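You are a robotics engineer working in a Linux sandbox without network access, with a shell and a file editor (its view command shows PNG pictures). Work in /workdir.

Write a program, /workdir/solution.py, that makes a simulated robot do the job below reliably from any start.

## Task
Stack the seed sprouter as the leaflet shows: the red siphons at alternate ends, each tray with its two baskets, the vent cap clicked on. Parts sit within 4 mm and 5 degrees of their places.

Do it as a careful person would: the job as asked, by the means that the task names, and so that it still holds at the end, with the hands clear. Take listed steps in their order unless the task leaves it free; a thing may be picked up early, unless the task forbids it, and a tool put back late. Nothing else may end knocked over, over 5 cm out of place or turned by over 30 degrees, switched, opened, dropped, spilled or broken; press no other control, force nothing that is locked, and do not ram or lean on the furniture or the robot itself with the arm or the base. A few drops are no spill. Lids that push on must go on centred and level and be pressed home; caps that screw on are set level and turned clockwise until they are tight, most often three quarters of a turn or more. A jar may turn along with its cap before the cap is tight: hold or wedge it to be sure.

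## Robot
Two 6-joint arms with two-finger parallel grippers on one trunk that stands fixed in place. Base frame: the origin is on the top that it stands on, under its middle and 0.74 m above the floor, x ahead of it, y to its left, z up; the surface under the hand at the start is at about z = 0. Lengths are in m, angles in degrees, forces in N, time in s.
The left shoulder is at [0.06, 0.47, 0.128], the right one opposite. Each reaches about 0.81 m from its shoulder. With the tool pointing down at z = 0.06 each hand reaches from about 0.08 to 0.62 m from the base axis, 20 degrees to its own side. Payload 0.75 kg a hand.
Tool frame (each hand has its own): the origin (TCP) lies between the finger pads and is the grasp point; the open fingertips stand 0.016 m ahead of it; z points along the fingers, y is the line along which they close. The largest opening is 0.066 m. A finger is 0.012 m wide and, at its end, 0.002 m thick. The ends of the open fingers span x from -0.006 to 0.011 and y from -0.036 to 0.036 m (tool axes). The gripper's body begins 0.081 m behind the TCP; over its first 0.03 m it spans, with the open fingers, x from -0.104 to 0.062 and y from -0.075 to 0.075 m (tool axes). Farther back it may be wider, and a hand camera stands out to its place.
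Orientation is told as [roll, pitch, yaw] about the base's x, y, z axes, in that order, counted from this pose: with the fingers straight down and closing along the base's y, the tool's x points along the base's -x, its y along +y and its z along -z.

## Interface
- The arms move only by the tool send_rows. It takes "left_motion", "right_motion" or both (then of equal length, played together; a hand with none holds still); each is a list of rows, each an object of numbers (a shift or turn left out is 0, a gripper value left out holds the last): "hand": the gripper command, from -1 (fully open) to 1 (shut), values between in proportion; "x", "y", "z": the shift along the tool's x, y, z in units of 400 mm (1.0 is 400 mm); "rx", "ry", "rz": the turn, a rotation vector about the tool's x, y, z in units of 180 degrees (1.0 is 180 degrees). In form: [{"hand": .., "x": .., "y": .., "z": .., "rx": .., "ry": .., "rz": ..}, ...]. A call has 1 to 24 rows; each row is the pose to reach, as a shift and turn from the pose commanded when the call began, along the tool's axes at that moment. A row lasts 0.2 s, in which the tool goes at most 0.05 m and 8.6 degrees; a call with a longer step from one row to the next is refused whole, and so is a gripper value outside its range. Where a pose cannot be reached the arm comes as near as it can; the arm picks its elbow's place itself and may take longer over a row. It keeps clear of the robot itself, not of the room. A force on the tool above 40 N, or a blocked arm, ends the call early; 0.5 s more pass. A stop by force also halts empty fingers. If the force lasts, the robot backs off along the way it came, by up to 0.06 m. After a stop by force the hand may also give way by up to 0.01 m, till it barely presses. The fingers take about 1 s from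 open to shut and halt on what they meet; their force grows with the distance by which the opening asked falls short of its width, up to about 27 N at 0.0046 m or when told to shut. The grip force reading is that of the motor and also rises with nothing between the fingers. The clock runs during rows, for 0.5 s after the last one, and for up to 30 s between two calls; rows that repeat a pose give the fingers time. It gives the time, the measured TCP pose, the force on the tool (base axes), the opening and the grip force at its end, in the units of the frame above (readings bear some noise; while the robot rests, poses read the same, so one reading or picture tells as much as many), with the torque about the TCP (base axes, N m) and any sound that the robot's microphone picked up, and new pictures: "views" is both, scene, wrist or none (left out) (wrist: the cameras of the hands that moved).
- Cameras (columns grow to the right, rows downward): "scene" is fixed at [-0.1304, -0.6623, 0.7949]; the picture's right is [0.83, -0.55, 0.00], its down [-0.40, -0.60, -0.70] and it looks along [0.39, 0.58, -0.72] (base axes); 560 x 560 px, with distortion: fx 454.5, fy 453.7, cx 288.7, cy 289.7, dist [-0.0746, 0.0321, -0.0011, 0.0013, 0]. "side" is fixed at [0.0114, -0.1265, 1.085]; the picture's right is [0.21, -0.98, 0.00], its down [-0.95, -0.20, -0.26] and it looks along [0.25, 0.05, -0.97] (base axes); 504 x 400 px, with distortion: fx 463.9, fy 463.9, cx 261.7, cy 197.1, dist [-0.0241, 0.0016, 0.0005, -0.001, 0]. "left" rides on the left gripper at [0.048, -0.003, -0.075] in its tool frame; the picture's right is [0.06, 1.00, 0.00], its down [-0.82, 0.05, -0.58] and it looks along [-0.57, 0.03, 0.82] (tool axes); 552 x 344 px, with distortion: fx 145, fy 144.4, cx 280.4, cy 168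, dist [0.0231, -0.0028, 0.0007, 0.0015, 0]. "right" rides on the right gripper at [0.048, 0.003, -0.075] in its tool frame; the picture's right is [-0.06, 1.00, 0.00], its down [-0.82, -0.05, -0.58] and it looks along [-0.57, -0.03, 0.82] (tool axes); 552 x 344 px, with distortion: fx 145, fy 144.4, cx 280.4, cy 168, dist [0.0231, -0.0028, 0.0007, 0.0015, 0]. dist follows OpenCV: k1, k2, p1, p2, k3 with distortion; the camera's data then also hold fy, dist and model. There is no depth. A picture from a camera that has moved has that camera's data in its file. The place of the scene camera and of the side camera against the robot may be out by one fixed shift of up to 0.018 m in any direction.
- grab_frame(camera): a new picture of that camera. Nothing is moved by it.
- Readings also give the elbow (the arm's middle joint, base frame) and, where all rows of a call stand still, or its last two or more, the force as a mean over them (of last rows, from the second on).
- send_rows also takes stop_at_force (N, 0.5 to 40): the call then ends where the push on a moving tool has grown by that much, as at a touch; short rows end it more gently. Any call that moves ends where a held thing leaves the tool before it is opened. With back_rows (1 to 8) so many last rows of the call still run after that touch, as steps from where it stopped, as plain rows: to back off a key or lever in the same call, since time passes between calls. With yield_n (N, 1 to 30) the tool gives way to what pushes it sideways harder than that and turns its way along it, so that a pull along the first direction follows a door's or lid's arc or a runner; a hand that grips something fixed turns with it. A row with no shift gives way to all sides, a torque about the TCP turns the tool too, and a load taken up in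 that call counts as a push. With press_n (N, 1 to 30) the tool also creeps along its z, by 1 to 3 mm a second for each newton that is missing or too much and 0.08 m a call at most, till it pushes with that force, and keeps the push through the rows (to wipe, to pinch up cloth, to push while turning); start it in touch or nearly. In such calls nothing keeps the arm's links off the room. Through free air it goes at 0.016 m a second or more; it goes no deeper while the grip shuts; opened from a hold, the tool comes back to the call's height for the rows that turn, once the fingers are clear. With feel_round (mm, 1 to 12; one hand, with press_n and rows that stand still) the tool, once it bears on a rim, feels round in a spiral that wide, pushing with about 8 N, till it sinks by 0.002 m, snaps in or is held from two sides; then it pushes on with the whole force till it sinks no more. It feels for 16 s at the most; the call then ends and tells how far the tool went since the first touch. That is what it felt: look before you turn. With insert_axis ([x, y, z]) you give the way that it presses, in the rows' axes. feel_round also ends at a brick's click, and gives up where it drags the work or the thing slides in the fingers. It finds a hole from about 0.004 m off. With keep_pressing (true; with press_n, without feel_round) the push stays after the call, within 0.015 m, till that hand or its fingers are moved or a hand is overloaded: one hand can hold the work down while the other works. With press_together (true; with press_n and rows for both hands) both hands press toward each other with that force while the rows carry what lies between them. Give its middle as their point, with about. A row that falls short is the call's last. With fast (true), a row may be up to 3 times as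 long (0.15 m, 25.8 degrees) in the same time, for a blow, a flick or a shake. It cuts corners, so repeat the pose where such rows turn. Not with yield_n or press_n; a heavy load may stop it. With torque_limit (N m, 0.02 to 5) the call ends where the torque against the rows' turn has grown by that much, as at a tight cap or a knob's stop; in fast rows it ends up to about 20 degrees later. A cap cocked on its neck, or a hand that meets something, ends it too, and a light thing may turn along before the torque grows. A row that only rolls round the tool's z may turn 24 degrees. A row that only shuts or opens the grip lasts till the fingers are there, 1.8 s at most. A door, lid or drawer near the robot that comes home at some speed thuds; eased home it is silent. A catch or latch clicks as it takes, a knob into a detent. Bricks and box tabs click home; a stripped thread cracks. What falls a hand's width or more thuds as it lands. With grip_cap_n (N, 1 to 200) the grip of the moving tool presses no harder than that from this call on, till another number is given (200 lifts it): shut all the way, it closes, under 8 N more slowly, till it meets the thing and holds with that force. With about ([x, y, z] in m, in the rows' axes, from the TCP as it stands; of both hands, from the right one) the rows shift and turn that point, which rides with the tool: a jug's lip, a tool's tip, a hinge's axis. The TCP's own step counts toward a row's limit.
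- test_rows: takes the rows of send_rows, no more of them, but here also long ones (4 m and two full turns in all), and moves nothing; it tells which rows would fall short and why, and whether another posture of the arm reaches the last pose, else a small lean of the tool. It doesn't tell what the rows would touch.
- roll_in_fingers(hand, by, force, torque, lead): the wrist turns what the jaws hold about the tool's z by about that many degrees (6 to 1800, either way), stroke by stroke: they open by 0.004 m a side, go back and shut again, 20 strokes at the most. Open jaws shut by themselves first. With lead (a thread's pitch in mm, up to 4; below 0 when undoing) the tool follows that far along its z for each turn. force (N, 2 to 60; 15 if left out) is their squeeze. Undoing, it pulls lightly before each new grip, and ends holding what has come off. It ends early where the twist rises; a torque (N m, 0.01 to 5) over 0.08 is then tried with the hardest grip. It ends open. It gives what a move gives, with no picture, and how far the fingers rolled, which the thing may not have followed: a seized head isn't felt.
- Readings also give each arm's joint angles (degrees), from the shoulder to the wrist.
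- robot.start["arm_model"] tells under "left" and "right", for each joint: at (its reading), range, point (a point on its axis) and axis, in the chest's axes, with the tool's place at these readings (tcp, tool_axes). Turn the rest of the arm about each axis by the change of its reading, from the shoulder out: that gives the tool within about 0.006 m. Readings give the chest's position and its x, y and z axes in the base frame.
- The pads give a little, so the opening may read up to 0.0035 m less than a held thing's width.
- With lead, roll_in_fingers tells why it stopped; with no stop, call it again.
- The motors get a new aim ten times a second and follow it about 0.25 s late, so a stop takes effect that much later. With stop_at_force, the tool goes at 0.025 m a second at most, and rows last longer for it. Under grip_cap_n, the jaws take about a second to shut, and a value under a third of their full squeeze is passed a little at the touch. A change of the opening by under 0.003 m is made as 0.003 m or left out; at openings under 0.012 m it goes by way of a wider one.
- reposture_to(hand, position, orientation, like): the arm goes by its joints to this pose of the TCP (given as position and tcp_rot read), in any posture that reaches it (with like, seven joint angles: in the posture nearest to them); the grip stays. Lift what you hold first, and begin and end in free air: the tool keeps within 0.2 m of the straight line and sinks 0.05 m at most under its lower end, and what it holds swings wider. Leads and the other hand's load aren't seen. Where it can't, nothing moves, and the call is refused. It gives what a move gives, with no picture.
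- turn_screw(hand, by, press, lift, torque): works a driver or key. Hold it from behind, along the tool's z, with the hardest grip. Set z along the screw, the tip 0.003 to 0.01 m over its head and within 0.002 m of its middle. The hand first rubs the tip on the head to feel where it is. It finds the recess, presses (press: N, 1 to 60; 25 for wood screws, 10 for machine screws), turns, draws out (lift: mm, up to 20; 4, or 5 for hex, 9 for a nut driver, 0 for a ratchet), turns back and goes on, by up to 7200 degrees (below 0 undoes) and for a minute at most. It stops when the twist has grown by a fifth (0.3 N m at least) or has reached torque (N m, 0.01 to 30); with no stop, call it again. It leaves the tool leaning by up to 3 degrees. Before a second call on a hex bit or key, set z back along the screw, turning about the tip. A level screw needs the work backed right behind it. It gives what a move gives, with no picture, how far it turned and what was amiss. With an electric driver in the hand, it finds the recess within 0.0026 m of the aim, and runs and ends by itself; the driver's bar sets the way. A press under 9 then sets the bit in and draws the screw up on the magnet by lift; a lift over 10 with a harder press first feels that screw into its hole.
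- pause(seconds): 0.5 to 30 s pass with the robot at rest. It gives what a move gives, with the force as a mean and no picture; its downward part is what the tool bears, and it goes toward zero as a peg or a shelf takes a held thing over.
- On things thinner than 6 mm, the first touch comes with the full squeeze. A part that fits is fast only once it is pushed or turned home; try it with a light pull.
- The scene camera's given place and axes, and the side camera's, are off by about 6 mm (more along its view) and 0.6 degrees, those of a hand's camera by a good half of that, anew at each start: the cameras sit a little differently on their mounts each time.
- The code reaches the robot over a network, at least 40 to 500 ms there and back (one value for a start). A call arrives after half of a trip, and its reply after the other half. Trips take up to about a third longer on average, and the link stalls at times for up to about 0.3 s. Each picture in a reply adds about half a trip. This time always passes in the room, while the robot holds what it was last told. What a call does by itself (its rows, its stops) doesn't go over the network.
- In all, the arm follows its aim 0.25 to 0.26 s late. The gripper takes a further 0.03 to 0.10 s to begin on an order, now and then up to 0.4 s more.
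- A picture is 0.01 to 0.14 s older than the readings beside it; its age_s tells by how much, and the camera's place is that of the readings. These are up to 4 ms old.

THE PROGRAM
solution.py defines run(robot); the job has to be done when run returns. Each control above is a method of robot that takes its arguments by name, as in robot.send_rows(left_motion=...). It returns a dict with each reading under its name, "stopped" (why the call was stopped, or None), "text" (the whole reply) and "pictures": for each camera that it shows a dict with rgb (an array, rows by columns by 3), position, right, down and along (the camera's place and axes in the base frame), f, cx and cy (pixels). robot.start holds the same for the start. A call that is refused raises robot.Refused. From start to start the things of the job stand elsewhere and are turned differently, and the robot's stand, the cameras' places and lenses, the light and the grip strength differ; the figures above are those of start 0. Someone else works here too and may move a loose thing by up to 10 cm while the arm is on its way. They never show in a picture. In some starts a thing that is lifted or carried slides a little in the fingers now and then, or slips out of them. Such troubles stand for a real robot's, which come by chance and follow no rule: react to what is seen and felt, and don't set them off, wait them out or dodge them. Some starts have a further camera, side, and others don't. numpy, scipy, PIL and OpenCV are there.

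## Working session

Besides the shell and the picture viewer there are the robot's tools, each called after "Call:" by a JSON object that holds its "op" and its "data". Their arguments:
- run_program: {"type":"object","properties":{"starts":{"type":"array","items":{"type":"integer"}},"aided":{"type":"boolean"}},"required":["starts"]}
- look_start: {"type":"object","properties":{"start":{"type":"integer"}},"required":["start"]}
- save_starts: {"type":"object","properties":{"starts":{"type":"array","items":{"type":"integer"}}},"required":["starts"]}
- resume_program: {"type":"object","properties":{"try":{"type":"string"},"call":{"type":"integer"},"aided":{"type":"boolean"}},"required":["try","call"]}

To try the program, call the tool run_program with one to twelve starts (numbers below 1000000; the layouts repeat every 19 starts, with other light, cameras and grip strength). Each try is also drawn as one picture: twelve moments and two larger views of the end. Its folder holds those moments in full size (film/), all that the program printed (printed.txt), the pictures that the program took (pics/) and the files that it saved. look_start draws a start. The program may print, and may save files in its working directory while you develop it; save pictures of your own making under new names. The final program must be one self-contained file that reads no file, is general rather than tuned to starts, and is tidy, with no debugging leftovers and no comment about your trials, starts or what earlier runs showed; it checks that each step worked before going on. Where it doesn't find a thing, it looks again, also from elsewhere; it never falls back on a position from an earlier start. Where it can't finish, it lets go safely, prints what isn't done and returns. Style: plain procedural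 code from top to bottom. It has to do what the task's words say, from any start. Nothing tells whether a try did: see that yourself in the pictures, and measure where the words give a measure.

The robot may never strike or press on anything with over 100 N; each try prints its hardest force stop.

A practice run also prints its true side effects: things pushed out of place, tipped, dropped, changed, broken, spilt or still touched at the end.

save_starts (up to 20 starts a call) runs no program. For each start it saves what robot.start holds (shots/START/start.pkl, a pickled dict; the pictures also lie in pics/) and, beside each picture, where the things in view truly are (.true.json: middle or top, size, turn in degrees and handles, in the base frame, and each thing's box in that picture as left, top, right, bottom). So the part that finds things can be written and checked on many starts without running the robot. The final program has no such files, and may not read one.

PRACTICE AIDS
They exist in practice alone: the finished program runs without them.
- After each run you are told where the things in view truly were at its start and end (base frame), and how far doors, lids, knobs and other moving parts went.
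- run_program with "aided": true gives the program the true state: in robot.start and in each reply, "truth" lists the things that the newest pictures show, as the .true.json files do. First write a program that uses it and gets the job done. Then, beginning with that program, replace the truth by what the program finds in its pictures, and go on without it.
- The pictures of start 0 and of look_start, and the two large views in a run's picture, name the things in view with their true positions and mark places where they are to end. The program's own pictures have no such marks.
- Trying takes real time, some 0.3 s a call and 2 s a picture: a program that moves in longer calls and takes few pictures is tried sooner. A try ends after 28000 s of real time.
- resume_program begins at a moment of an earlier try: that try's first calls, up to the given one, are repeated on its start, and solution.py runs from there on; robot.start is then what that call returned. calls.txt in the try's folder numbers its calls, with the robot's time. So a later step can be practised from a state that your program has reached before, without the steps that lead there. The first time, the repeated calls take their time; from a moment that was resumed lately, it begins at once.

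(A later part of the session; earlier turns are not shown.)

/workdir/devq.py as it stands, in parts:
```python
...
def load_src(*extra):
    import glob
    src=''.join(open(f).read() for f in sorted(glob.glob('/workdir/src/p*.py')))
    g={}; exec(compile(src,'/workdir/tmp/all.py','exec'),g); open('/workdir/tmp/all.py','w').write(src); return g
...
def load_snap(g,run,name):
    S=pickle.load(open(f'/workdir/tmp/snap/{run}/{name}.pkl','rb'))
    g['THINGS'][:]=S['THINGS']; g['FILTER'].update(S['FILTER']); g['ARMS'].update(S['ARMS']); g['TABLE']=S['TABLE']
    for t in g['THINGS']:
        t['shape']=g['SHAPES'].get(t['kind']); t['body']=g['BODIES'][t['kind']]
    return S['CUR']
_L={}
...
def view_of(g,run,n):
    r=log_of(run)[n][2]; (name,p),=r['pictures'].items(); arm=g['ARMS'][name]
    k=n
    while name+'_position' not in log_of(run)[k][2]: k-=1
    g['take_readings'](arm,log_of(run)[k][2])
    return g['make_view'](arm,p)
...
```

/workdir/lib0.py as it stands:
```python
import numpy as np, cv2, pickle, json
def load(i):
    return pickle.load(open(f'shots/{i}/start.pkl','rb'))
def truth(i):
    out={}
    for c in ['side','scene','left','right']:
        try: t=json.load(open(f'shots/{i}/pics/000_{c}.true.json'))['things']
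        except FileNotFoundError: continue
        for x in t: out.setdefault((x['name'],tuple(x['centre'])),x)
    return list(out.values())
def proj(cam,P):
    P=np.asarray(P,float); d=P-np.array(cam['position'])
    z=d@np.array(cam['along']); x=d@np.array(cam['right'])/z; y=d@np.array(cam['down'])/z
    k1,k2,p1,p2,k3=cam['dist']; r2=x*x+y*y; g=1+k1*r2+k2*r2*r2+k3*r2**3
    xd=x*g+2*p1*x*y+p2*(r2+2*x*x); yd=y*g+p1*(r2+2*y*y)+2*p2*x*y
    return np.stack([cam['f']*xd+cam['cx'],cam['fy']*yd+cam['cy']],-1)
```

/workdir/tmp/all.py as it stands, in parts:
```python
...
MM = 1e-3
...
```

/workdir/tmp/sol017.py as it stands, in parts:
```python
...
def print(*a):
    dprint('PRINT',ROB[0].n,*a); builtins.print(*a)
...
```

```bash
cd /workdir; cat src/p8*.py; cat devlib.py dev1.py
```

```text
# ---------------------------------------------------------------- taking and setting down

# How far a thing is over its seat when it first meets the part that takes it.
MOUTH = {"tray": 6 * MM, "lid": 6 * MM, "basket": 37 * MM, "siphon": 18 * MM, "cap": 18 * MM}
# Where a thing is tried next when it is caught at the mouth: ahead and to the left, in mm.
NUDGES = ((1.4, 0), (-1.4, 0), (0, 1.2), (0, -1.2), (2.6, 0), (-2.6, 0), (0, 0))


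def confirm(robot, arm, thing):
    """Looks whether a thing is still where it is thought to be."""
    before = thing["T"]
    loosen_node(thing, spread(1.5, 0, 0, 1.5))
    view = look(robot, arm)
    if is_gone(thing):
        lose(thing)
        if discover(view, thing["sort"]):
            track(view)
        raise Trouble(f"the {thing['sort']} is not where it was")
    if before[:3, 0] @ thing["T"][:3, 0] < 0:
        raise Trouble(f"the {thing['sort']} lies the other way round")


def is_holding(arm):
    return -4 * MM < arm["width"] - arm["plan"]["thickness"] < 2 * MM


def rise(robot, arm):
    glide(robot, arm, raised(tool_pose(arm), HOVER), 15 * MM)


def pick(robot, plan):
    arm, thing, grip = plan["arm"], plan["thing"], plan["grip"]
    depth = depth_of(thing, thing["base"])
    arm["plan"] = plan
    thing["tried"].append(plan["key"])
    set_grip(robot, arm, plan["opening"])
    travel(robot, arm, reach(arm, hover(arm, thing["T"] @ grip)))
    confirm(robot, arm, thing)
    glide(robot, arm, raised(thing["T"] @ grip, depth))
    confirm(robot, arm, thing)
    settle(robot, arm, raised(thing["T"] @ grip, depth), 2.5)
    glide(robot, arm, thing["T"] @ grip)
    settle(robot, arm, thing["T"] @ grip, 1.5)
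    set_grip(robot, arm, 0)
    if not is_holding(arm):
        raise Trouble(f"the fingers did not close on the {thing['sort']}")
    # While it still stands, its height tells how far it is from the camera.
    loosen_node(thing, spread(1.2, 0.1, 0.4, 1.5))
    reset_node(thing, predict(look(robot, arm), thing)[0], spread(0.4, 0.3, 0.3, 0.4))
    thing["hand"], arm["held"] = arm, thing
    rise(robot, arm)
    thing.update(base=TABLE, inside=None)
    loosen_grip(arm, 0.3, 0.5)
    look(robot, arm)
    if not is_holding(arm):
        raise Trouble(f"the {thing['sort']} has slipped")


def target(plan, lift):
    """The tool pose at which the held thing is by lift over its seat."""
    seat = plan["base"]["T"] @ plan["seat"] @ pose(plan["nudge"])
    return raised(seat @ inv(in_hand(plan["arm"])), lift)


def misfit(plan):
    """The pose of a thing in the frame of its seat."""
    return inv(plan["base"]["T"] @ plan["seat"]) @ world_pose(plan["thing"])


def is_seated(plan):
    T, kind = misfit(plan), plan["thing"]["kind"]
    corners = plan["thing"]["body"]["corners"] * (1, 1, 0)
    high = apply(T, corners)[:, 2].max()
    return high < (3.5 if kind in TIERS else 5.5) * MM and norm(T[:2, 3]) < 4 * MM


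def lower(robot, plan, mouth):
    """Brings the held thing to the mouth of its seat, and down in short steps while it follows."""
    arm, is_cap = plan["arm"], plan["thing"]["kind"] == "cap" and plan["base"] is not TABLE
    glide(robot, arm, target(plan, mouth + 6 * MM))
    look(robot, arm)
    settle(robot, arm, swung(arm, target(plan, mouth - 1 * MM), 7 * MM))
    lift = max(mouth - 7 * MM, -4 * MM) if mouth > 10 * MM else -4 * MM
    dip(robot, arm, target(plan, lift))
    if is_cap and misfit(plan)[2, 3] < lift + 3.5 * MM:
        glide(robot, arm, swung(arm, target(plan, 0), 5 * MM), 5 * MM)
        dip(robot, arm, target(plan, -3 * MM))
        press_home(robot, arm)
    while not is_cap and lift > -3 * MM and misfit(plan)[2, 3] < lift + 3.5 * MM:
        lift = max(lift - 8 * MM, -3 * MM)
        glide(robot, arm, target(plan, lift), 5 * MM, learn=False)
    look(robot, arm)


def insert(robot, plan):
    """Lowers the held thing until it is home. If it is caught, it is tried a little to one side."""
    arm, thing = plan["arm"], plan["thing"]
    mouth = MOUTH[thing["kind"]]
    for ahead, left in NUDGES:
        arm["snapped"] = False
        lower(robot, plan, mouth)
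        if arm["snapped"] if thing["kind"] == "cap" else is_seated(plan):
            return
        lean = misfit(plan)[:3, 2] * (1, 1, 0)
        if thing["kind"] in ROUND or norm(lean) < 1.5 * DEG:
            # Ahead is the hand's forward way; for a basket it is away from the divider.
            x, y = -inv(plan["seat"])[:2, 3] if thing["kind"] == "basket" else -inv(in_hand(arm))[:2, 0]
            plan["nudge"] = apply(upright(0, 0, 0, np.arctan2(y, x)), np.array([ahead, left, 0]) * MM)
        else:
            plan["nudge"] += lean / norm(lean) * 1.2 * MM
        glide(robot, arm, raised(tool_pose(arm), mouth + 10 * MM - misfit(plan)[2, 3]))
        loosen_grip(arm, 0.5, 2)
        loosen_stack(1, 0.6)
        look(robot, arm)
    raise Trouble(f"the {thing['sort']} does not go home")


def confirm_stack(robot, arm, base):
    for doubt in (0.7, 5):
        loosen_stack(doubt, doubt / 2)
        look(robot, arm)
        if not is_gone(base):
            return
    if base["kind"] == "dish":
        lose(base)
    raise Trouble("the stack is not where it was")


def inspect(robot, plan):
    """Looks whether a thing that was let go is in its seat. A tier then stands level on the one below."""
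    thing, base = plan["thing"], plan["base"]
    thing["placed"] = True
    loosen_stack(1, 0.6)
    look(robot, plan["arm"])
    if not in_sight(thing):
        loosen_node(thing, spread(3, 3, 3, 3))
        look(robot, plan["arm"])
    thing["placed"] = thing["kind"] == "cap" or is_seated(plan) and not is_gone(thing)
    if thing["placed"] and thing["kind"] in TIERS:
        jacobian = np.zeros((6, len(FILTER["cov"])))
        jacobian[:, thing["at"]] = np.eye(6)
        jacobian[:, base["at"]] = -adjoint(inv(thing["T"]) @ base["T"])
        narrow_filter(jacobian, spread(0.8, 0.2, 0.1, 0.6), -twist(misfit(plan)))
        for covered in [other for other in THINGS if other["inside"] is base]:
            forget(covered)


def place(robot, plan):
    arm, thing, base = plan["arm"], plan["thing"], plan["base"]
    aside = pose(-X * 30 * MM * (thing["kind"] in TIERS and base is not TABLE))
    travel(robot, arm, reach(arm, hover(arm, target(plan, 0) @ aside)))
    thing["inside"] = base if is_inside(thing, base) else None
    if base is TABLE:
        look(robot, arm)
        lower(robot, plan, 0)
    else:
        confirm_stack(robot, arm, base)
        insert(robot, plan)
    let_go(robot, plan)
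    rise(robot, arm)
    arm["plan"] = None
    if base is not TABLE:
        inspect(robot, plan)


def let_go(robot, plan):
    arm, thing, base = plan["arm"], plan["thing"], plan["base"]
    T = world_pose(thing)
    if base is TABLE:
        reset_node(thing, upright(*T[:2, 3], 0, yaw_of(T)), spread(2, 0.05, 0.02, 2))
    else:
        reset_node(thing, T, spread(1.2, 1.5, 1.2, 1.2))
    thing.update(hand=None, base=base, tried=[])
    arm["held"] = None
    set_grip(robot, arm, plan["thickness"] + 12 * MM)


def park(robot, plan):
    """Sets the held thing down on a free spot."""
    arm, thing = plan["arm"], plan["thing"]
    for spot in free_spots(thing):
        cost, turn = best_turn(arm, thing, spot, TABLE, inv(in_hand(arm)), plan["opening"])
        spot = spot @ upright(0, 0, 0, turn)
        if cost < 3 and way_to(arm, reach(arm, hover(arm, spot @ inv(in_hand(arm))))):
            place(robot, dict(plan, base=TABLE, seat=spot, nudge=np.zeros(3)))
            return
    raise Trouble(f"there is no room for the {thing['sort']}")


def recover(robot):
    """After a trouble: lifts the hand clear, and sets down what it still holds."""
    for arm in ARMS.values():
        plan = arm["plan"]
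        if plan is None:
            continue
        take_readings(arm, robot.pause(seconds=1))
        if arm["held"] and not is_holding(arm):
            lose(arm["held"])
            arm["held"] = None
        if not arm["held"]:
            set_grip(robot, arm, plan["opening"])
        if clearance(arm, arm["q"], carried_points(arm)) < 15 * MM:
            rise(robot, arm)
        if arm["held"]:
            find_dish(robot)
            park(robot, plan)
        arm["plan"] = None


# ---------------------------------------------------------------- the job

def find_dish(robot):
    if tiers():
        return
    search(robot, "dish", 1)
    if not of_sort("dish"):
        raise Trouble("the dish is not to be seen")
    dish = of_sort("dish")[0]
    dish["placed"] = True
    if dish["T"][1, 0] > 0:
        turn_about(dish)


def clear_the_way(robot):
    """Moves those parts aside that would be hard to get at once the stack has grown."""
    for sort in SORTS:
        for step, thing in assign(sort, 0):
            plan = choose(thing, step)
            if plan and plan["base"] is TABLE:
                try:
                    recover(robot)
                    pick(robot, plan)
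                    place(robot, plan)
                except (Trouble, robot.Refused) as trouble:
                    print(f"{trouble}; going on")


def do_step(robot, step):
    sort = STEPS[step][0]
    recover(robot)
    search(robot, sort, 1)
    if not loose(sort):
        raise Trouble(f"no {sort} is to be seen")
    astray = [thing for thing in loose(sort) if thing["base"] is not TABLE]
    thing = astray[0] if astray else assign(sort, step)[0][1]
    plan = choose(thing, step)
    if plan is None:
        lose(thing)
        raise Trouble(f"there is no way to the {sort}")
    pick(robot, plan)
    place(robot, plan)
    return thing["placed"]


def stack_up(robot):
    """Gives the steps that are not done."""
    for step in range(len(STEPS)):
        for _ in range(10):
            try:
                if do_step(robot, step):
                    break
            except (Trouble, robot.Refused) as trouble:
                print(f"{trouble}; trying again")
        else:
            return STEPS[step:]
    return []


def run(robot):
    for name in ("left", "right"):
        ARMS[name] = make_arm(robot.start, name)
    left_over = STEPS
    try:
        survey(robot)
        find_dish(robot)
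        for sort in SORTS:
            search(robot, sort, SORTS[sort][1] - (sort == "dish"))
        clear_the_way(robot)
        left_over = stack_up(robot)
    except (Trouble, robot.Refused) as trouble:
        print(trouble)
    for _ in range(3):
        try:
            recover(robot)
            for arm in ARMS.values():
                rest(robot, arm)
            break
        except (Trouble, robot.Refused) as trouble:
            print(trouble)
    print("Not stacked: " + ", ".join(sort for sort, _ in left_over) if left_over else "The sprouter is stacked.")


# ======== development only ========
import builtins, pickle, time
LOG = []
def dprint(*a):
    with open('dbg.txt', 'a') as f: builtins.print(*a, file=f)
np.set_printoptions(precision=2, suppress=True, linewidth=220)
class Rec:
    def __init__(s, robot):
        s._r = robot; s.start = robot.start; s.Refused = robot.Refused; s.n = 0; s.t = 0; s.truth = {}; s.last = robot.start
        LOG.append(('start', {}, robot.start))
    def __getattr__(s, name):
        def call(**kw):
            r = getattr(s._r, name)(**kw); s.n += 1; s.t = r.get('t', s.t); s.last = r
            LOG.append((name, kw, r))
            if r.get('stopped') or r.get('heard') or 'out of reach' in r['text']: dprint('   !! call', s.n, name, [l for l in r['text'].split('\n') if not l.startswith(('left_','right_','chest','t:','left j','right j'))])
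            return r
        return call
def save_log():
    pickle.dump(LOG, open('log.pkl', 'wb'))

import traceback
ROB=[None]
NAMES={'sprouter dish':'dish','sprouter tray':'tray','sprouter lid':'lid','green seed basket':'green basket','orange seed basket':'orange basket','purple seed basket':'purple basket','siphon cap':'siphon','vent cap':'vent cap','sprouter leaflet':'leaflet'}
def f6(t): return '[%5.1f %5.1f %5.1f |%5.1f %5.1f %5.1f]'%tuple(np.r_[t[:3]*1e3,t[3:]/DEG])
def wrapf(name,after=None,before=None):
    f=globals()[name]
    def w(*a,**k):
        if before: before(*a,**k)
        r=f(*a,**k)
        if after: after(r,*a,**k)
        return r
    globals()[name]=w
def print(*a):
    dprint('PRINT',ROB[0].n,*a); builtins.print(*a)
CUR={}; REC=[]
def rel():
    return 'rel'+f6(twist(misfit(CUR['place']))) if 'place' in CUR else ''
def sup(t): return '-' if not t or not t.get('fit') else '%.2f/%.2f'%(t['fit']['support'],t['fit']['share'])
def trt(th):
    T=world_pose(th); c=[t for t in ROB[0].last.get('truth',[]) if NAMES.get(t['name'])==th['sort']]
    return min(c,key=lambda t:norm(np.array(t['centre'])-apply(T,th['body']['middle']))) if c else None
def tr(th):
    t=trt(th)
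    return 'TRUE %s yaw %s tilt %s z %s'%(t['centre'][:2],t['yaw'],t['tilt'],t['foot_top_z']) if t else ''
def overlay(view,sc=2):
    im=cv2.resize(view['lens']['rgb'][...,::-1],None,fx=sc,fy=sc,interpolation=cv2.INTER_CUBIC)
    for t in THINGS:
        if not t['shape'] or t['hand'] not in (None,view['arm']): continue
        T=predict(view,t)[0]
        if T[2,3]<0.02 or norm(T[:3,3])>0.45: continue
        uv=visible_outline(view,t,T,neighbours(view,t))[0]
        for u in uv:
            x,y=np.round((u+0.5)*sc-0.5).astype(int); im[y,x]=(255,0,0) if t['hand'] else (0,255,255) if t['channel']!='pale' else (0,0,255)
        if len(uv) and t.get('fit'): cv2.putText(im,'%.2f'%t['fit']['support'],tuple((uv.mean(0)*sc).astype(int).tolist()),0,0.4,(255,0,255))
    cv2.putText(im,str(ROB[0].n),(5,15),0,0.5,(0,255,0))
    return im[:280*sc]
def b_look(robot,arm): CUR['held0']=arm['held']['T'].copy() if arm['held'] else None; CUR['slid']=False
def a_look(r,robot,arm):
    cv2.imwrite('ov_%03d.jpg'%robot.n,overlay(r),[cv2.IMWRITE_JPEG_QUALITY,92])
    th=CUR.get('thing')
    if th is None: dprint('   look',robot.n); return
    base=CUR['place']['base'] if 'place' in CUR else None
    dprint('   look',robot.n,'thing',sup(th),'base',sup(base),rel(),('SLID' if CUR['slid'] else 'd')+f6(twist(inv(CUR['held0'])@arm['held']['T'])) if arm['held'] else '',tr(th))
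    REC.append(dict(n=robot.n,sort=th['sort'],held=bool(arm['held']),sup=th['fit'] and th['fit']['support'],bsup=base and base.get('fit') and base['fit']['support'],rel=twist(misfit(CUR['place'])) if base else None,true=trt(th),btrue=trt(base) if base and base is not TABLE else None,slid=CUR['slid'],T=world_pose(th),B=base and base['T'],seat=base and CUR['place']['seat']))
wrapf('look',a_look,b_look)
def a_slide(r,view,held): CUR['slid']=np.trace(FILTER['cov'][held['at'],held['at']][:3,:3])>(3.2*MM)**2
wrapf('allow_for_slide',a_slide)
def b_pick(robot,plan):
    CUR.clear(); CUR.update(thing=plan['thing'],plan=plan); dprint('PICK',plan['thing']['sort'],plan['thing']['T'][:3,3].round(3).tolist(),plan['arm']['name'],plan['key'][1],round(plan['key'][2]/DEG),'cost %.1f'%plan['cost'],'call',robot.n,'t',robot.t)
wrapf('pick',None,b_pick)
def b_place(robot,plan): CUR['place']=plan; dprint('  PLACE on',plan['base']['kind'],'call',robot.n)
wrapf('place',lambda r,robot,plan:dprint('  DONE',plan['thing']['sort'],plan['thing']['placed']),b_place)
wrapf('lower',None,lambda robot,plan,m:dprint('  LOWER nudge',plan['nudge']*1e3))
def b_settle(robot,arm,T,*a): CUR['n']=robot.n; CUR['m']=miss(arm,arm['q'],T)
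wrapf('settle',lambda r,robot,arm,T,*a:robot.n>CUR['n'] and dprint('   settle',robot.n-CUR['n'],f6(CUR['m']),'->',f6(miss(arm,arm['q'],T))),b_settle)
wrapf('dip',lambda r,robot,arm,T,*a,**k:dprint('   dip',robot.n,rel(),'lag %.1f'%(-miss(arm,arm['q'],T)[2]*1e3),'F',robot.last.get(arm['name']+'_force')))
wrapf('glide',lambda r,robot,arm,T,*a,**k:k.get('learn') is False and dprint('   step',robot.n,rel(),'lag %.1f'%(-miss(arm,arm['q'],T)[2]*1e3),'F',robot.last.get(arm['name']+'_force')))
wrapf('press_home',lambda r,robot,arm:dprint('   pressed',robot.n,arm['snapped'],rel(),[(x[2].get(arm['name']+'_force'),x[2].get('heard')) for x in LOG[CUR['n']:]]),lambda robot,arm:CUR.update(n=robot.n))
wrapf('set_grip',lambda r,robot,arm,w:w==0 and dprint('   grip %.1f'%(arm['width']*1e3)))
wrapf('survey',lambda r,robot:dprint('SURVEY',[(t['sort'] or t['kind'],t['seen'],t['missed']) for t in THINGS]))
wrapf('discover',lambda r,view,sort,*a:r and ROB[0].n>42 and dprint('   FOUND',sort,[t['T'][:3,3].round(3).tolist() for t in r]))
wrapf('detour',lambda r,*a:dprint('   detour',r and len(r)))
_run=run
def run(robot):
    robot=ROB[0]=Rec(robot)
    try: _run(robot)
    except Exception: dprint('CRASH',traceback.format_exc())
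    dprint('END t',robot.t,'calls',robot.n,'cpu',time.process_time())
    save_log(); pickle.dump(REC,open('rec.pkl','wb'))
```

```bash
cd /workdir; export OMP_NUM_THREADS=1; cat v8.py; ls runs | tail -12; cat rp.py; cat ed.py
```

```text
# history of the true places of the tiers
from devq import *
import glob,re,devq
for f in sorted(sum((glob.glob(f'runs/{p}*/log.pkl') for p in sys.argv[1:]),[])):
    run=f[5:-8]; devq._L.clear(); L=log_of(run); last={}; out=[]; dish=None
    picks=[(int(m[3]),m[1],m[2]) for m in re.finditer(r'PICK (.*?) \[.*?\] (\w+) .*call (\d+)',open(f'runs/{run}/dbg.txt').read())]
    for n,(name,kw,r) in enumerate(L):
        for t in r.get('truth',[]) if r.get('pictures') else []:
            z=round(t['foot_top_z'][0]*1e3); k={('sprouter dish',0):'D',('sprouter tray',47):'T1',('sprouter tray',88):'T2',('sprouter tray',129):'T3',('sprouter lid',170):'L'}.get((t['name'],z))
            if not k: continue
            c=np.round(np.array(t['centre'][:2])*1e3).astype(int)
            if dish is None and k=='D': dish=c
            if dish is None or np.abs(c-dish).max()>10: continue
            c=tuple((c-dish).tolist())
            if last.get(k)!=c:
                p=[p for p in picks if p[0]<n]; w=(p[-1][1].split()[-1][:3]+p[-1][2][0].upper()) if p else ''
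                out.append(f"{k}{c}@{w}".replace(' ','')); last[k]=c
    print(run[4:],' '.join(out[1:]))
016_start8
016_start9
017_start11
017_start12
017_start13
017_start14
017_start15
017_start16
017_start18
017_start19
017_start20
017_start24
# deterministic replay of a logged run with the same solution; snapshots the state before each look and pick
import sys,pickle,os,cv2
sol,run=sys.argv[1:3]; last=int(sys.argv[3]) if len(sys.argv)>3 else 10**9
L=pickle.load(open(f'runs/{run}/log.pkl','rb')); src=open(sol).read()
os.makedirs(f'tmp/snap/{run}',exist_ok=True); os.chdir(f'tmp/snap/{run}')
g={'__name__':'s'}; exec(compile(src,'/workdir/'+sol,'exec'),g)
class Fake:
    class Refused(Exception): pass
    start=L[0][2]; n=0
    def __getattr__(s,name):
        def call(**kw):
            s.n+=1
            if s.n>=len(L) or s.n>last: os._exit(0)
            if L[s.n][0]!=name: print('DIVERGED',s.n,name,L[s.n][0]); os._exit(0)
            return L[s.n][2]
        return call
F=Fake()
def snap(tag):
    for t in g['THINGS']: t['fit']=None if tag=='pick' else t.get('fit')
    pickle.dump({k:g[k] for k in ('THINGS','FILTER','ARMS','TABLE','CUR')},open(f'{tag}_{F.n+(tag=="look"):03d}.pkl','wb'))
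g['wrapf']('pick',None,lambda robot,plan:(g['CUR'].update(next=plan),snap('pick')))
g['wrapf']('look',None,lambda *a:snap('look'))
g['run'](F)
def sub(p,a,b):
    import glob
    p=glob.glob('/workdir/src/'+p+'*')[0]; s=open(p).read(); assert s.count(a)==1,(p,a,s.count(a)); open(p,'w').write(s.replace(a,b))
```

```bash
cd /workdir; cat v9.py; cat v4.py; ls tmp/snap | head -30
```

```text
# outline points of the base, green where they lie on an edge
from devq import *
g=load_src(); globals().update({k:g[k] for k in ('MM','DEG','inv','norm')})
ims=[]; run=sys.argv[1]
for n in map(int,sys.argv[2].split(',')):
    C=load_snap(g,run,'look_%03d'%n); v=view_of(g,run,n); g['track'](v)
    sc=3; im=cv2.resize(v['lens']['rgb'][...,::-1],None,fx=sc,fy=sc,interpolation=cv2.INTER_CUBIC)
    for th in g['stacked']()+[C['thing']]:
        f=th.get('fit')
        if not f: continue
        T=f['T']@g['pose'](f['shift'][:3],f['shift'][3:6]); uv,ac,_,_=g['visible_outline'](v,th,T,f['others'])
        off,st=g['nearest_edges'](v,th['channel'],uv,ac,np.ones(len(uv)))
        print(n,th['sort'],'%.3f'%th['T'][2,3],'sup %.2f share %.2f'%(f['support'],f['share']),f6(f['shift']),'edge %.2f'%f['shift'][6])
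        for u,o,s in zip(uv,off,st): cv2.circle(im,tuple(np.round((u+0.5)*sc-0.5).astype(int).tolist()),1,(0,255,0) if s>2 and abs(o-f['shift'][6])<0.9 else (0,0,255),-1)
    im=im[:780,250:1400].copy(); cv2.putText(im,str(n),(4,14),0,0.5,(0,255,0)); ims.append(im)
tile(ims,1)
# survey check on logged runs
from devq import *
import t6,time
for run in sys.argv[1:]:
    s=int(run.split('start')[1]); g=load_src(); L=pickle.load(open(f'runs/{run}/log.pkl','rb')); t0=time.time()
    for n in ('left','right'): g['ARMS'][n]=g['make_arm'](L[0][2],n)
    views=[g['make_view'](g['ARMS'][k['camera']],r['pictures'][k['camera']]) for n,k,r in L if n=='grab_frame' and 1][:18] if 0 else [g['make_view'](g['ARMS'][k['camera']],r['pictures'][k['camera']]) for n,k,r in [x for x in L if x[0]=='grab_frame'][:18]]
    S=g['SORTS']
    g['study'](views,[k for k in S if S[k][2] not in g['COLOURLESS']])
    sc=g['find_leaflet'](views); g['FILTER']['cov']*=2
    g['study'](views,list(S))
    print(run,'t %.1f'%(time.time()-t0),'leaf %.2f'%sc,t6.report(g,truth_of(s)),flush=True)
015_start0
015_start1
015_start17
015_start5
016_start10
016_start2
016_start3
016_start4
016_start6
016_start7
016_start8
016_start9
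017_start24
```

```bash
cd /workdir; export OMP_NUM_THREADS=1; cat devq.py; python v8.py 017 | cut -c1-700; grep -n "stack is not" runs/017_start24/dbg.txt
```

```text
import pickle, cv2, numpy as np, importlib, sys
def load_src(*extra):
    import glob
    src=''.join(open(f).read() for f in sorted(glob.glob('/workdir/src/p*.py')))
    g={}; exec(compile(src,'/workdir/tmp/all.py','exec'),g); open('/workdir/tmp/all.py','w').write(src); return g
def tile(ims,cols,out='tmp/a.png'):
    H=max(i.shape[0] for i in ims);W=max(i.shape[1] for i in ims)
    ims=[cv2.copyMakeBorder(i,0,H-i.shape[0],0,W-i.shape[1],0) for i in ims]
    while len(ims)%cols: ims.append(ims[0]*0)
    cv2.imwrite(out,np.vstack([np.hstack(ims[i:i+cols]) for i in range(0,len(ims),cols)]))
np.set_printoptions(precision=2,suppress=True,linewidth=220)
import lib0
NAMES={'sprouter dish':'dish','sprouter tray':'tray','sprouter lid':'lid','green seed basket':'green basket','orange seed basket':'orange basket','purple seed basket':'purple basket','siphon cap':'siphon','vent cap':'vent cap','sprouter leaflet':'leaflet'}
def truth_of(s):
    out={}
    for k in (s%19,s%19+19):
        for t in lib0.truth(k):
            if not any(o['name']==t['name'] and np.hypot(*np.subtract(o['centre'],t['centre'])[:2])<0.01 for o in out.values()): out[(t['name'],tuple(t['centre']))]=t
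    return [(NAMES[t['name']],t['centre'][0],t['centre'][1],np.radians(t['yaw'])) for t in out.values()]
def overlay(g,view,things=None,sc=2,crop=(0,0,552,260),labels=None):
    im=cv2.resize(view['lens']['rgb'][...,::-1],None,fx=sc,fy=sc,interpolation=cv2.INTER_CUBIC)
    cs,_=cv2.findContours((view['free']>0.5).astype(np.uint8),cv2.RETR_LIST,cv2.CHAIN_APPROX_NONE)
    cv2.drawContours(im,[c*sc for c in cs],-1,(255,120,0),1)
    for i,t in enumerate(things if things is not None else g['THINGS']):
        T=g['predict'](view,t)[0]
        uv=g['visible_outline'](view,t,T,g['neighbours'](view,t))[0] if T[2,3]>0.02 else []
        for u in uv:
            x,y=np.round((u+0.5)*sc-0.5).astype(int); im[y,x]=(0,255,255) if t['channel']!='pale' else (0,0,255)
        if labels and len(uv) and labels.get(id(t)): cv2.putText(im,labels[id(t)],tuple((uv.mean(0)*sc).astype(int).tolist()),0,0.4,(255,0,255))
    return im[crop[1]*sc:crop[3]*sc,crop[0]*sc:crop[2]*sc]
def load_snap(g,run,name):
    S=pickle.load(open(f'/workdir/tmp/snap/{run}/{name}.pkl','rb'))
    g['THINGS'][:]=S['THINGS']; g['FILTER'].update(S['FILTER']); g['ARMS'].update(S['ARMS']); g['TABLE']=S['TABLE']
    for t in g['THINGS']:
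        t['shape']=g['SHAPES'].get(t['kind']); t['body']=g['BODIES'][t['kind']]
    return S['CUR']
_L={}
def log_of(run):
    if run not in _L: _L[run]=pickle.load(open(f'/workdir/runs/{run}/log.pkl','rb'))
    return _L[run]
def view_of(g,run,n):
    r=log_of(run)[n][2]; (name,p),=r['pictures'].items(); arm=g['ARMS'][name]
    k=n
    while name+'_position' not in log_of(run)[k][2]: k-=1
    g['take_readings'](arm,log_of(run)[k][2])
    return g['make_view'](arm,p)
def f6(t): return '[%5.1f %5.1f %5.1f |%5.1f %5.1f %5.1f]'%tuple(np.r_[t[:3]*1e3,np.degrees(t[3:6])])
start11 T1(0,0)@traL T1(1,0)@basL T1(0,0)@basL T1(0,-1)@sipR T2(-1,-1)@traR T2(-1,0)@traR T2(1,0)@basL T2(1,-1)@sipL T3(2,-1)@traL T3(2,-2)@traL T2(1,-2)@basR T3(1,-2)@sipR T3(0,-2)@sipR L(1,-3)@lidR T2(0,-1)@lidR T3(0,0)@lidR L(0,0)@lidR T2(0,-2)@capR T3(-1,-2)@capR L(-1,-2)@capR
start12 T1(1,1)@traL T1(1,0)@basL T2(0,-1)@traR T1(1,-1)@traR D(1,0)@basL T3(2,-1)@traL T2(1,-1)@traL T3(2,0)@basR T3(1,-1)@basR L(1,-1)@lidR T3(1,0)@capR T2(1,0)@capR L(1,1)@capR
start13 T1(0,1)@traL T1(1,0)@sipR T2(1,-1)@traR T2(1,0)@basL T1(1,1)@traL T2(1,1)@traL T3(1,2)@traL T1(1,0)@traL T3(2,2)@basR T3(2,1)@basR T3(1,1)@sipR T1(1,1)@sipR T3(2,0)@lidR L(2,0)@lidR T1(1,0)@capL T2(2,0)@capL L(3,-1)@capL
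start14 T1(1,1)@traL T1(0,1)@basR T2(-1,1)@traR T1(-1,1)@traR T2(-1,2)@basR T1(0,1)@basR T2(-1,1)@sipR T2(-1,2)@sipR T2(-1,1)@sipR T1(-1,1)@sipR D(0,1)@traR T3(-2,1)@traR T2(-1,2)@traR T3(-2,2)@traR T3(-1,2)@basR T3(-1,3)@sipR T3(-2,3)@lidR L(-2,4)@lidR L(-2,3)@capR L(-2,4)@capR
start15 T1(-1,0)@traL T1(-1,-1)@basL T2(1,-1)@traR T1(0,-1)@traR T2(1,-2)@basR T1(1,-1)@basR T2(1,-1)@sipL T3(2,-2)@traL T2(1,-2)@basR L(3,-5)@lidR T3(2,-3)@lidR L(3,-3)@lidR
start16 T1(0,0)@traL T1(1,0)@sipR T2(0,-1)@traR T2(1,0)@sipL T3(2,0)@traL T2(2,0)@traL T3(2,-1)@basR T2(2,-1)@basR T3(2,-2)@sipL T3(3,-2)@lidR L(3,-2)@lidR D(1,0)@lidR T3(3,-1)@lidR L(3,-1)@lidR T3(3,-2)@capL L(3,-2)@capL
start18 T1(1,3)@traL T1(0,1)@traL T1(1,1)@basL T1(0,0)@sipR T2(0,0)@traR T2(0,1)@basL T1(0,1)@sipL T2(0,2)@sipL T3(-1,5)@traL T2(0,1)@traL T3(0,2)@traL T2(0,2)@basR T3(0,1)@basR T2(0,1)@basR T2(0,2)@basR T2(0,1)@sipR T2(0,0)@lidR T3(0,0)@lidR L(0,-1)@lidR L(0,0)@lidR T2(1,1)@capR T3(0,2)@capR L(0,3)@capR
start19 T1(1,0)@traL T1(0,0)@traL T1(1,-1)@sipR T2(1,-1)@traR T3(2,-2)@traL T3(2,-1)@basR T3(1,0)@sipL T2(1,0)@sipL T3(1,1)@lidR T3(2,1)@lidR T2(1,1)@lidR T1(1,0)@lidR L(3,2)@lidR T1(0,0)@lidR L(2,2)@lidR T1(1,0)@capR L(3,1)@capR
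start20 T1(0,0)@traL D(0,-1)@sipL T1(0,-1)@sipL T1(-1,0)@traR T2(-1,0)@traR D(0,0)@basR T1(0,0)@basR T2(0,0)@basR D(0,-1)@basL T2(1,0)@basL D(0,0)@basL D(0,-1)@sipL T2(1,1)@sipL T1(1,0)@sipL T3(1,2)@traL T3(1,1)@basL T3(1,0)@sipL T3(2,2)@lidR L(2,3)@lidR D(0,0)@lidR L(2,2)@lidR D(0,-1)@capL T3(2,1)@capL L(2,1)@capL
start24 T1(-1,1)@traL T1(0,1)@sipR T2(0,-1)@traR T1(0,0)@traR T2(1,-1)@basL T3(2,-2)@traL T3(2,-1)@basR T3(1,-2)@sipR T3(2,-2)@lidR L(3,-1)@lidR T3(1,0)@lidR L(2,1)@lidR T3(2,0)@capR L(3,0)@capR
228:PRINT 406 the stack is not where it was; trying again
248:PRINT 435 the stack is not where it was; trying again
```

```bash
cd /workdir; export OMP_NUM_THREADS=1; sed -n 218,262p runs/017_start24/dbg.txt | cut -c1-200; python v9.py 017_start24 405
```

```text
PICK siphon [0.125, -0.04, -0.0] right 0 0 cost 1.7 call 389 t 780.2
   look 394 thing 0.94/1.00 base -   TRUE [0.124, -0.044] yaw 143.0 tilt 0 z [0.0, 0.029]
   look 396 thing 1.00/1.00 base -   TRUE [0.124, -0.044] yaw 143.0 tilt 0 z [0.0, 0.029]
   settle 1 [ -0.3  -1.1  -1.9 | -0.1  -0.1  -0.0] -> [ -0.1   0.2  -1.9 |  0.3  -0.2  -0.0]
   grip 17.9
   look 400 thing 0.93/0.42 base -   TRUE [0.124, -0.044] yaw 142.0 tilt 0 z [0.0, 0.029]
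   look 402 thing 0.93/0.41 base -  d[ -0.1  -0.1   0.0 |  0.0   0.1   0.0] TRUE [0.124, -0.045] yaw 142.0 tilt 0 z [0.059, 0.088]
  PLACE on tray call 402
   look 405 thing 0.93/0.46 base 0.38/0.37 rel[ -0.6  -0.6  59.3 |  0.3   0.0   0.0] d[ -0.1  -0.0  -0.1 |  0.1  -0.1   0.0] TRUE [0.332, -0.093] yaw -80.0 tilt 1 z [0.196, 0.225]
   look 406 thing 0.93/0.46 base 0.32/0.37 rel[ -0.6  -0.6  59.3 |  0.5  -0.0   0.1] d[ -0.0   0.0  -0.1 |  0.1  -0.1   0.0] TRUE [0.332, -0.093] yaw -80.0 tilt 1 z [0.196, 0.225]
PRINT 406 the stack is not where it was; trying again
  PLACE on table call 407
   look 409 thing 1.00/0.47 base - rel[ -0.1  -2.0  59.1 |  0.1  -0.1   0.2] d[ -0.0   0.1  -0.1 |  0.0  -0.3   0.0] TRUE [0.401, -0.273] yaw -20.0 tilt 0 z [0.059, 0.088]
  LOWER nudge [0. 0. 0.]
   look 411 thing 0.89/0.47 base - rel[  0.0   1.1   6.8 | -0.1  -0.3   0.1] d[  0.0   0.1  -0.1 |  0.1  -0.1   0.0] TRUE [0.401, -0.276] yaw -20.0 tilt 0 z [0.007, 0.036]
   settle 3 [  1.7   2.2  -0.8 |  0.5  -1.2  -0.1] -> [ -0.1  -0.0  -0.4 | -0.1   0.3  -0.1]
   dip 415 rel[ -0.8   0.0   0.4 | -0.0   0.5   0.2] lag 4.4 F [-5.6, -4.5, 7.2]
   look 416 thing 0.89/0.47 base - rel[ -0.9   0.2   0.4 |  0.0   0.6   0.2] d[ -0.0   0.0  -0.0 |  0.0   0.0   0.0] TRUE [0.402, -0.275] yaw -20.0 tilt 0 z [0.0, 0.029]
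  DONE siphon False
PICK siphon [0.401, -0.27, 0.0] right 0 0 cost 1.5 call 418 t 845.7
   look 422 thing 1.00/1.00 base -   TRUE [0.402, -0.275] yaw -20.0 tilt 0 z [0.0, 0.029]
   look 424 thing 1.00/1.00 base -   TRUE [0.402, -0.275] yaw -20.0 tilt 0 z [0.0, 0.029]
   settle 1 [  1.1   0.9  -0.7 | -0.0  -0.0   1.3] -> [ -0.6   0.2  -0.5 | -0.4   0.5  -0.0]
   settle 1 [ -1.2  -0.4   0.1 | -0.3   0.2  -0.2] -> [ -0.4   0.1   0.1 | -0.2   0.1  -0.3]
   grip 17.9
   look 429 thing 0.93/0.43 base -   TRUE [0.401, -0.276] yaw -19.0 tilt 0 z [0.0, 0.029]
   look 431 thing 0.93/0.42 base -  d[  0.0  -0.1   0.1 | -0.1  -0.2   0.0] TRUE [0.4, -0.277] yaw -19.0 tilt 0 z [0.061, 0.09]
  PLACE on tray call 431
   look 434 thing 0.91/0.41 base 0.38/0.34 rel[ -0.4  -0.2  55.1 | -0.6   0.1  -0.7] d[  0.0   0.1  -0.1 | -0.1  -0.0  -0.0] TRUE [0.33, -0.092] yaw 99.0 tilt 1 z [0.193, 0.222]
   look 435 thing 0.91/0.41 base 0.34/0.35 rel[ -0.6  -0.6  55.1 | -0.7   0.0  -1.1] d[  0.0   0.0  -0.1 | -0.1  -0.1  -0.0] TRUE [0.33, -0.092] yaw 99.0 tilt 1 z [0.193, 0.222]
PRINT 435 the stack is not where it was; trying again
  PLACE on table call 436
   look 438 thing 1.00/0.41 base - rel[ -0.5   0.5  60.5 | -0.2  -0.2   0.1] d[  0.1  -0.1  -0.1 | -0.2  -0.0   0.0] TRUE [0.401, -0.275] yaw 160.0 tilt 1 z [0.06, 0.089]
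  LOWER nudge [0. 0. 0.]
   look 440 thing 0.92/0.41 base - rel[  0.7  -0.3   6.5 | -0.1  -0.2  -0.0] d[  0.0  -0.1  -0.1 | -0.2  -0.1  -0.0] TRUE [0.402, -0.275] yaw 159.0 tilt 1 z [0.007, 0.036]
   settle 8 [  1.2   1.3  -0.5 |  0.5  -0.7   0.1] -> [ -0.7   0.7  -0.3 |  0.1  -0.2   0.0]
   dip 449 rel[  1.7  -0.7  -0.3 |  0.0  -0.1  -0.1] lag 3.7 F [-4.0, -2.4, 7.4]
   look 450 thing 0.92/0.41 base - rel[  1.8  -0.7  -0.3 | -0.1  -0.1  -0.1] d[  0.0  -0.0  -0.0 | -0.1  -0.0  -0.0] TRUE [0.403, -0.275] yaw 159.0 tilt 1 z [0.0, 0.029]
  DONE siphon False
PICK siphon [0.402, -0.27, 0.0] right 0 0 cost 1.4 call 452 t 913.7
   look 456 thing 1.00/1.00 base -   TRUE [0.403, -0.275] yaw 159.0 tilt 0 z [0.0, 0.029]
   look 458 thing 1.00/1.00 base -   TRUE [0.403, -0.275] yaw 159.0 tilt 0 z [0.0, 0.029]
   grip 17.7
   look 461 thing 0.90/0.37 base -   TRUE [0.403, -0.275] yaw 159.0 tilt 0 z [0.0, 0.029]
   look 463 thing 0.91/0.38 base -  d[ -0.0  -0.1  -0.1 |  0.1  -0.2  -0.0] TRUE [0.404, -0.275] yaw 159.0 tilt 0 z [0.059, 0.088]
405 purple basket 0.137 sup 1.00 share 0.34 [  0.0   1.1  -0.1 | -0.0  -0.4  -0.3] edge 0.08
405 dish -0.000 sup 1.00 share 0.21 [  0.2   0.5   0.2 |  0.0   0.4  -0.2] edge 0.13
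405 tray 0.128 sup 0.38 share 0.37 [ -0.7   0.7  -0.5 |  0.2  -0.1  -0.1] edge 0.08
405 tray 0.087 sup 1.00 share 0.11 [  0.2  -0.1  -0.1 | -0.9  -0.4   0.1] edge -0.13
405 siphon 0.103 sup 0.92 share 0.46 [ -0.1  -0.1  -0.1 |  0.3  -0.4  -0.0] edge -0.31
```

View /workdir/tmp/a.png

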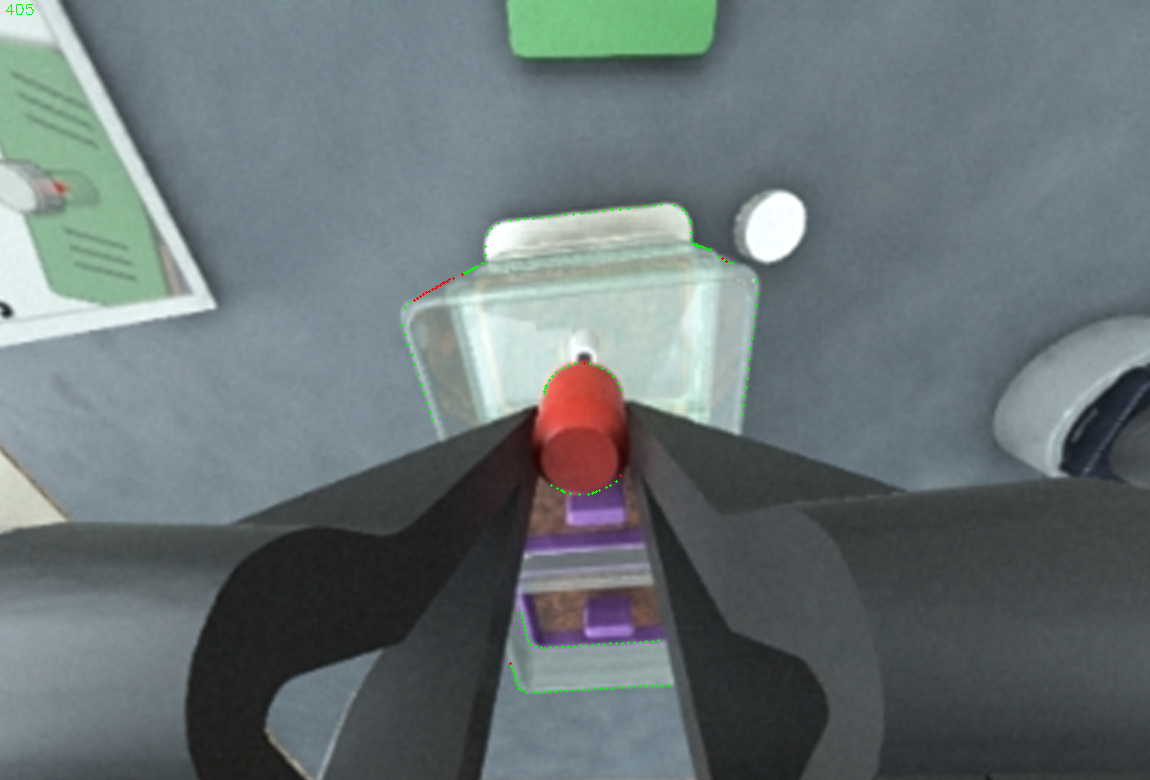

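```bash
cd /workdir; export OMP_NUM_THREADS=1; cp -r src tmp/src017; cat > w1.py <<'EOF'
# support statistics over the snapshots: base / thing at each look; and with a false shift
from devq import *
import glob,devq,collections
g=load_src(); MM=1e-3
S=collections.defaultdict(list)
runs=sys.argv[1:]
for run in runs:
    devq._L.clear()
    for f in sorted(glob.glob(f'tmp/snap/{run}/look_*.pkl')):
        n=int(f[-7:-4]); C=load_snap(g,run,'look_%03d'%n)
        if 'thing' not in C: continue
        th=C['thing']; base=C['place']['base'] if 'place' in C else None
        if not any(th is t for t in g['THINGS']): continue
        v=view_of(g,run,n)
        if v['arm']['held']: g['allow_for_slide'](v,v['arm']['held'])
        g['track'](v)
        if th['fit']: S[(th['kind'],'held' if th['hand'] else 'placed' if th['placed'] else 'loose')].append(th['fit']['support'])
        if base and base.get('fit'): S[('base of '+th['kind'],base['kind'])].append(base['fit']['support'])
        if n%3: continue
        for which in ([th] if not th['hand'] and not base else [])+([base] if base and base.get('fit') else []):
          for d in ((.015,0),(0,.015),(.04,0)):
            C=load_snap(g,run,'look_%03d'%n); t=C['thing'] if which is th else C['place']['base']
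            v=view_of(g,run,n)
            for u in (g['stacked']() if which is base else [t]): u['T']=g['pose'](t['T'][:3,:3]@np.r_[d,0])@u['T']
            g['track'](v)
            if t['fit']: S[('FALSE '+('base' if which is base else 'loose'),t['kind'])].append(t['fit']['support'])
for k in sorted(S):
    a=np.array(S[k]); print('%-32s n %3d  min %.2f p5 %.2f med %.2f p95 %.2f max %.2f  <.6 %d <.4 %d'%(' '.join(k),len(a),a.min(),*np.percentile(a,[5,50,95]),a.max(),(a<.6).sum(),(a<.4).sum()))
EOF
time python w1.py 017_start24 016_start2 016_start8 015_start5 > tmp/w1_old.txt; cat tmp/w1_old.txt
```

```text
FALSE base dish                  n  26  min 0.00 p5 0.00 med 0.23 p95 0.46 max 0.47  <.6 26 <.4 23
FALSE base lid                   n  21  min 0.00 p5 0.01 med 0.05 p95 0.40 max 0.41  <.6 21 <.4 20
FALSE base tray                  n 222  min 0.00 p5 0.00 med 0.10 p95 1.00 max 1.00  <.6 191 <.4 182
FALSE loose basket               n  81  min 0.00 p5 0.01 med 0.06 p95 0.19 max 0.26  <.6 81 <.4 81
FALSE loose cap                  n   9  min 0.01 p5 0.01 med 0.13 p95 0.93 max 1.00  <.6 7 <.4 7
FALSE loose lid                  n   9  min 0.01 p5 0.01 med 0.06 p95 0.46 max 0.50  <.6 9 <.4 8
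FALSE loose siphon               n  47  min 0.00 p5 0.00 med 0.02 p95 1.00 max 1.00  <.6 42 <.4 41
FALSE loose tray                 n  33  min 0.01 p5 0.02 med 0.13 p95 0.61 max 0.70  <.6 31 <.4 27
base of basket tray              n 121  min 0.09 p5 0.68 med 1.00 p95 1.00 max 1.00  <.6 4 <.4 2
base of cap lid                  n  21  min 0.85 p5 0.91 med 0.95 p95 1.00 max 1.00  <.6 0 <.4 0
base of lid tray                 n  15  min 0.86 p5 0.89 med 1.00 p95 1.00 max 1.00  <.6 0 <.4 0
base of siphon tray              n  58  min 0.31 p5 0.36 med 0.75 p95 1.00 max 1.00  <.6 20 <.4 9
base of tray dish                n  16  min 0.88 p5 0.89 med 0.98 p95 1.00 max 1.00  <.6 0 <.4 0
base of tray tray                n  22  min 0.00 p5 0.52 med 1.00 p95 1.00 max 1.00  <.6 2 <.4 1
basket held                      n 117  min 0.52 p5 0.73 med 0.91 p95 1.00 max 1.00  <.6 2 <.4 0
basket loose                     n  74  min 0.01 p5 0.53 med 0.97 p95 1.00 max 1.00  <.6 7 <.4 3
basket placed                    n  28  min 0.41 p5 0.74 med 0.95 p95 1.00 max 1.00  <.6 1 <.4 0
cap held                         n  18  min 1.00 p5 1.00 med 1.00 p95 1.00 max 1.00  <.6 0 <.4 0
cap loose                        n   9  min 0.85 p5 0.87 med 0.96 p95 1.00 max 1.00  <.6 0 <.4 0
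cap placed                       n   2  min 1.00 p5 1.00 med 1.00 p95 1.00 max 1.00  <.6 0 <.4 0
lid held                         n  35  min 0.87 p5 0.90 med 0.98 p95 0.99 max 1.00  <.6 0 <.4 0
lid loose                        n  12  min 0.79 p5 0.83 med 0.93 p95 0.98 max 0.98  <.6 0 <.4 0
lid placed                       n   3  min 0.97 p5 0.97 med 1.00 p95 1.00 max 1.00  <.6 0 <.4 0
siphon held                      n  66  min 0.74 p5 0.80 med 1.00 p95 1.00 max 1.00  <.6 0 <.4 0
siphon loose                     n  44  min 0.00 p5 0.10 med 1.00 p95 1.00 max 1.00  <.6 3 <.4 3
siphon placed                    n  12  min 0.89 p5 0.90 med 0.95 p95 1.00 max 1.00  <.6 0 <.4 0
tray held                        n  54  min 0.46 p5 0.76 med 0.94 p95 1.00 max 1.00  <.6 1 <.4 0
tray loose                       n  37  min 0.05 p5 0.57 med 0.96 p95 1.00 max 1.00  <.6 2 <.4 1
tray placed                      n  12  min 0.95 p5 0.96 med 1.00 p95 1.00 max 1.00  <.6 0 <.4 0
real	5m46.163s
user	4m31.827s
sys	0m1.532s
```

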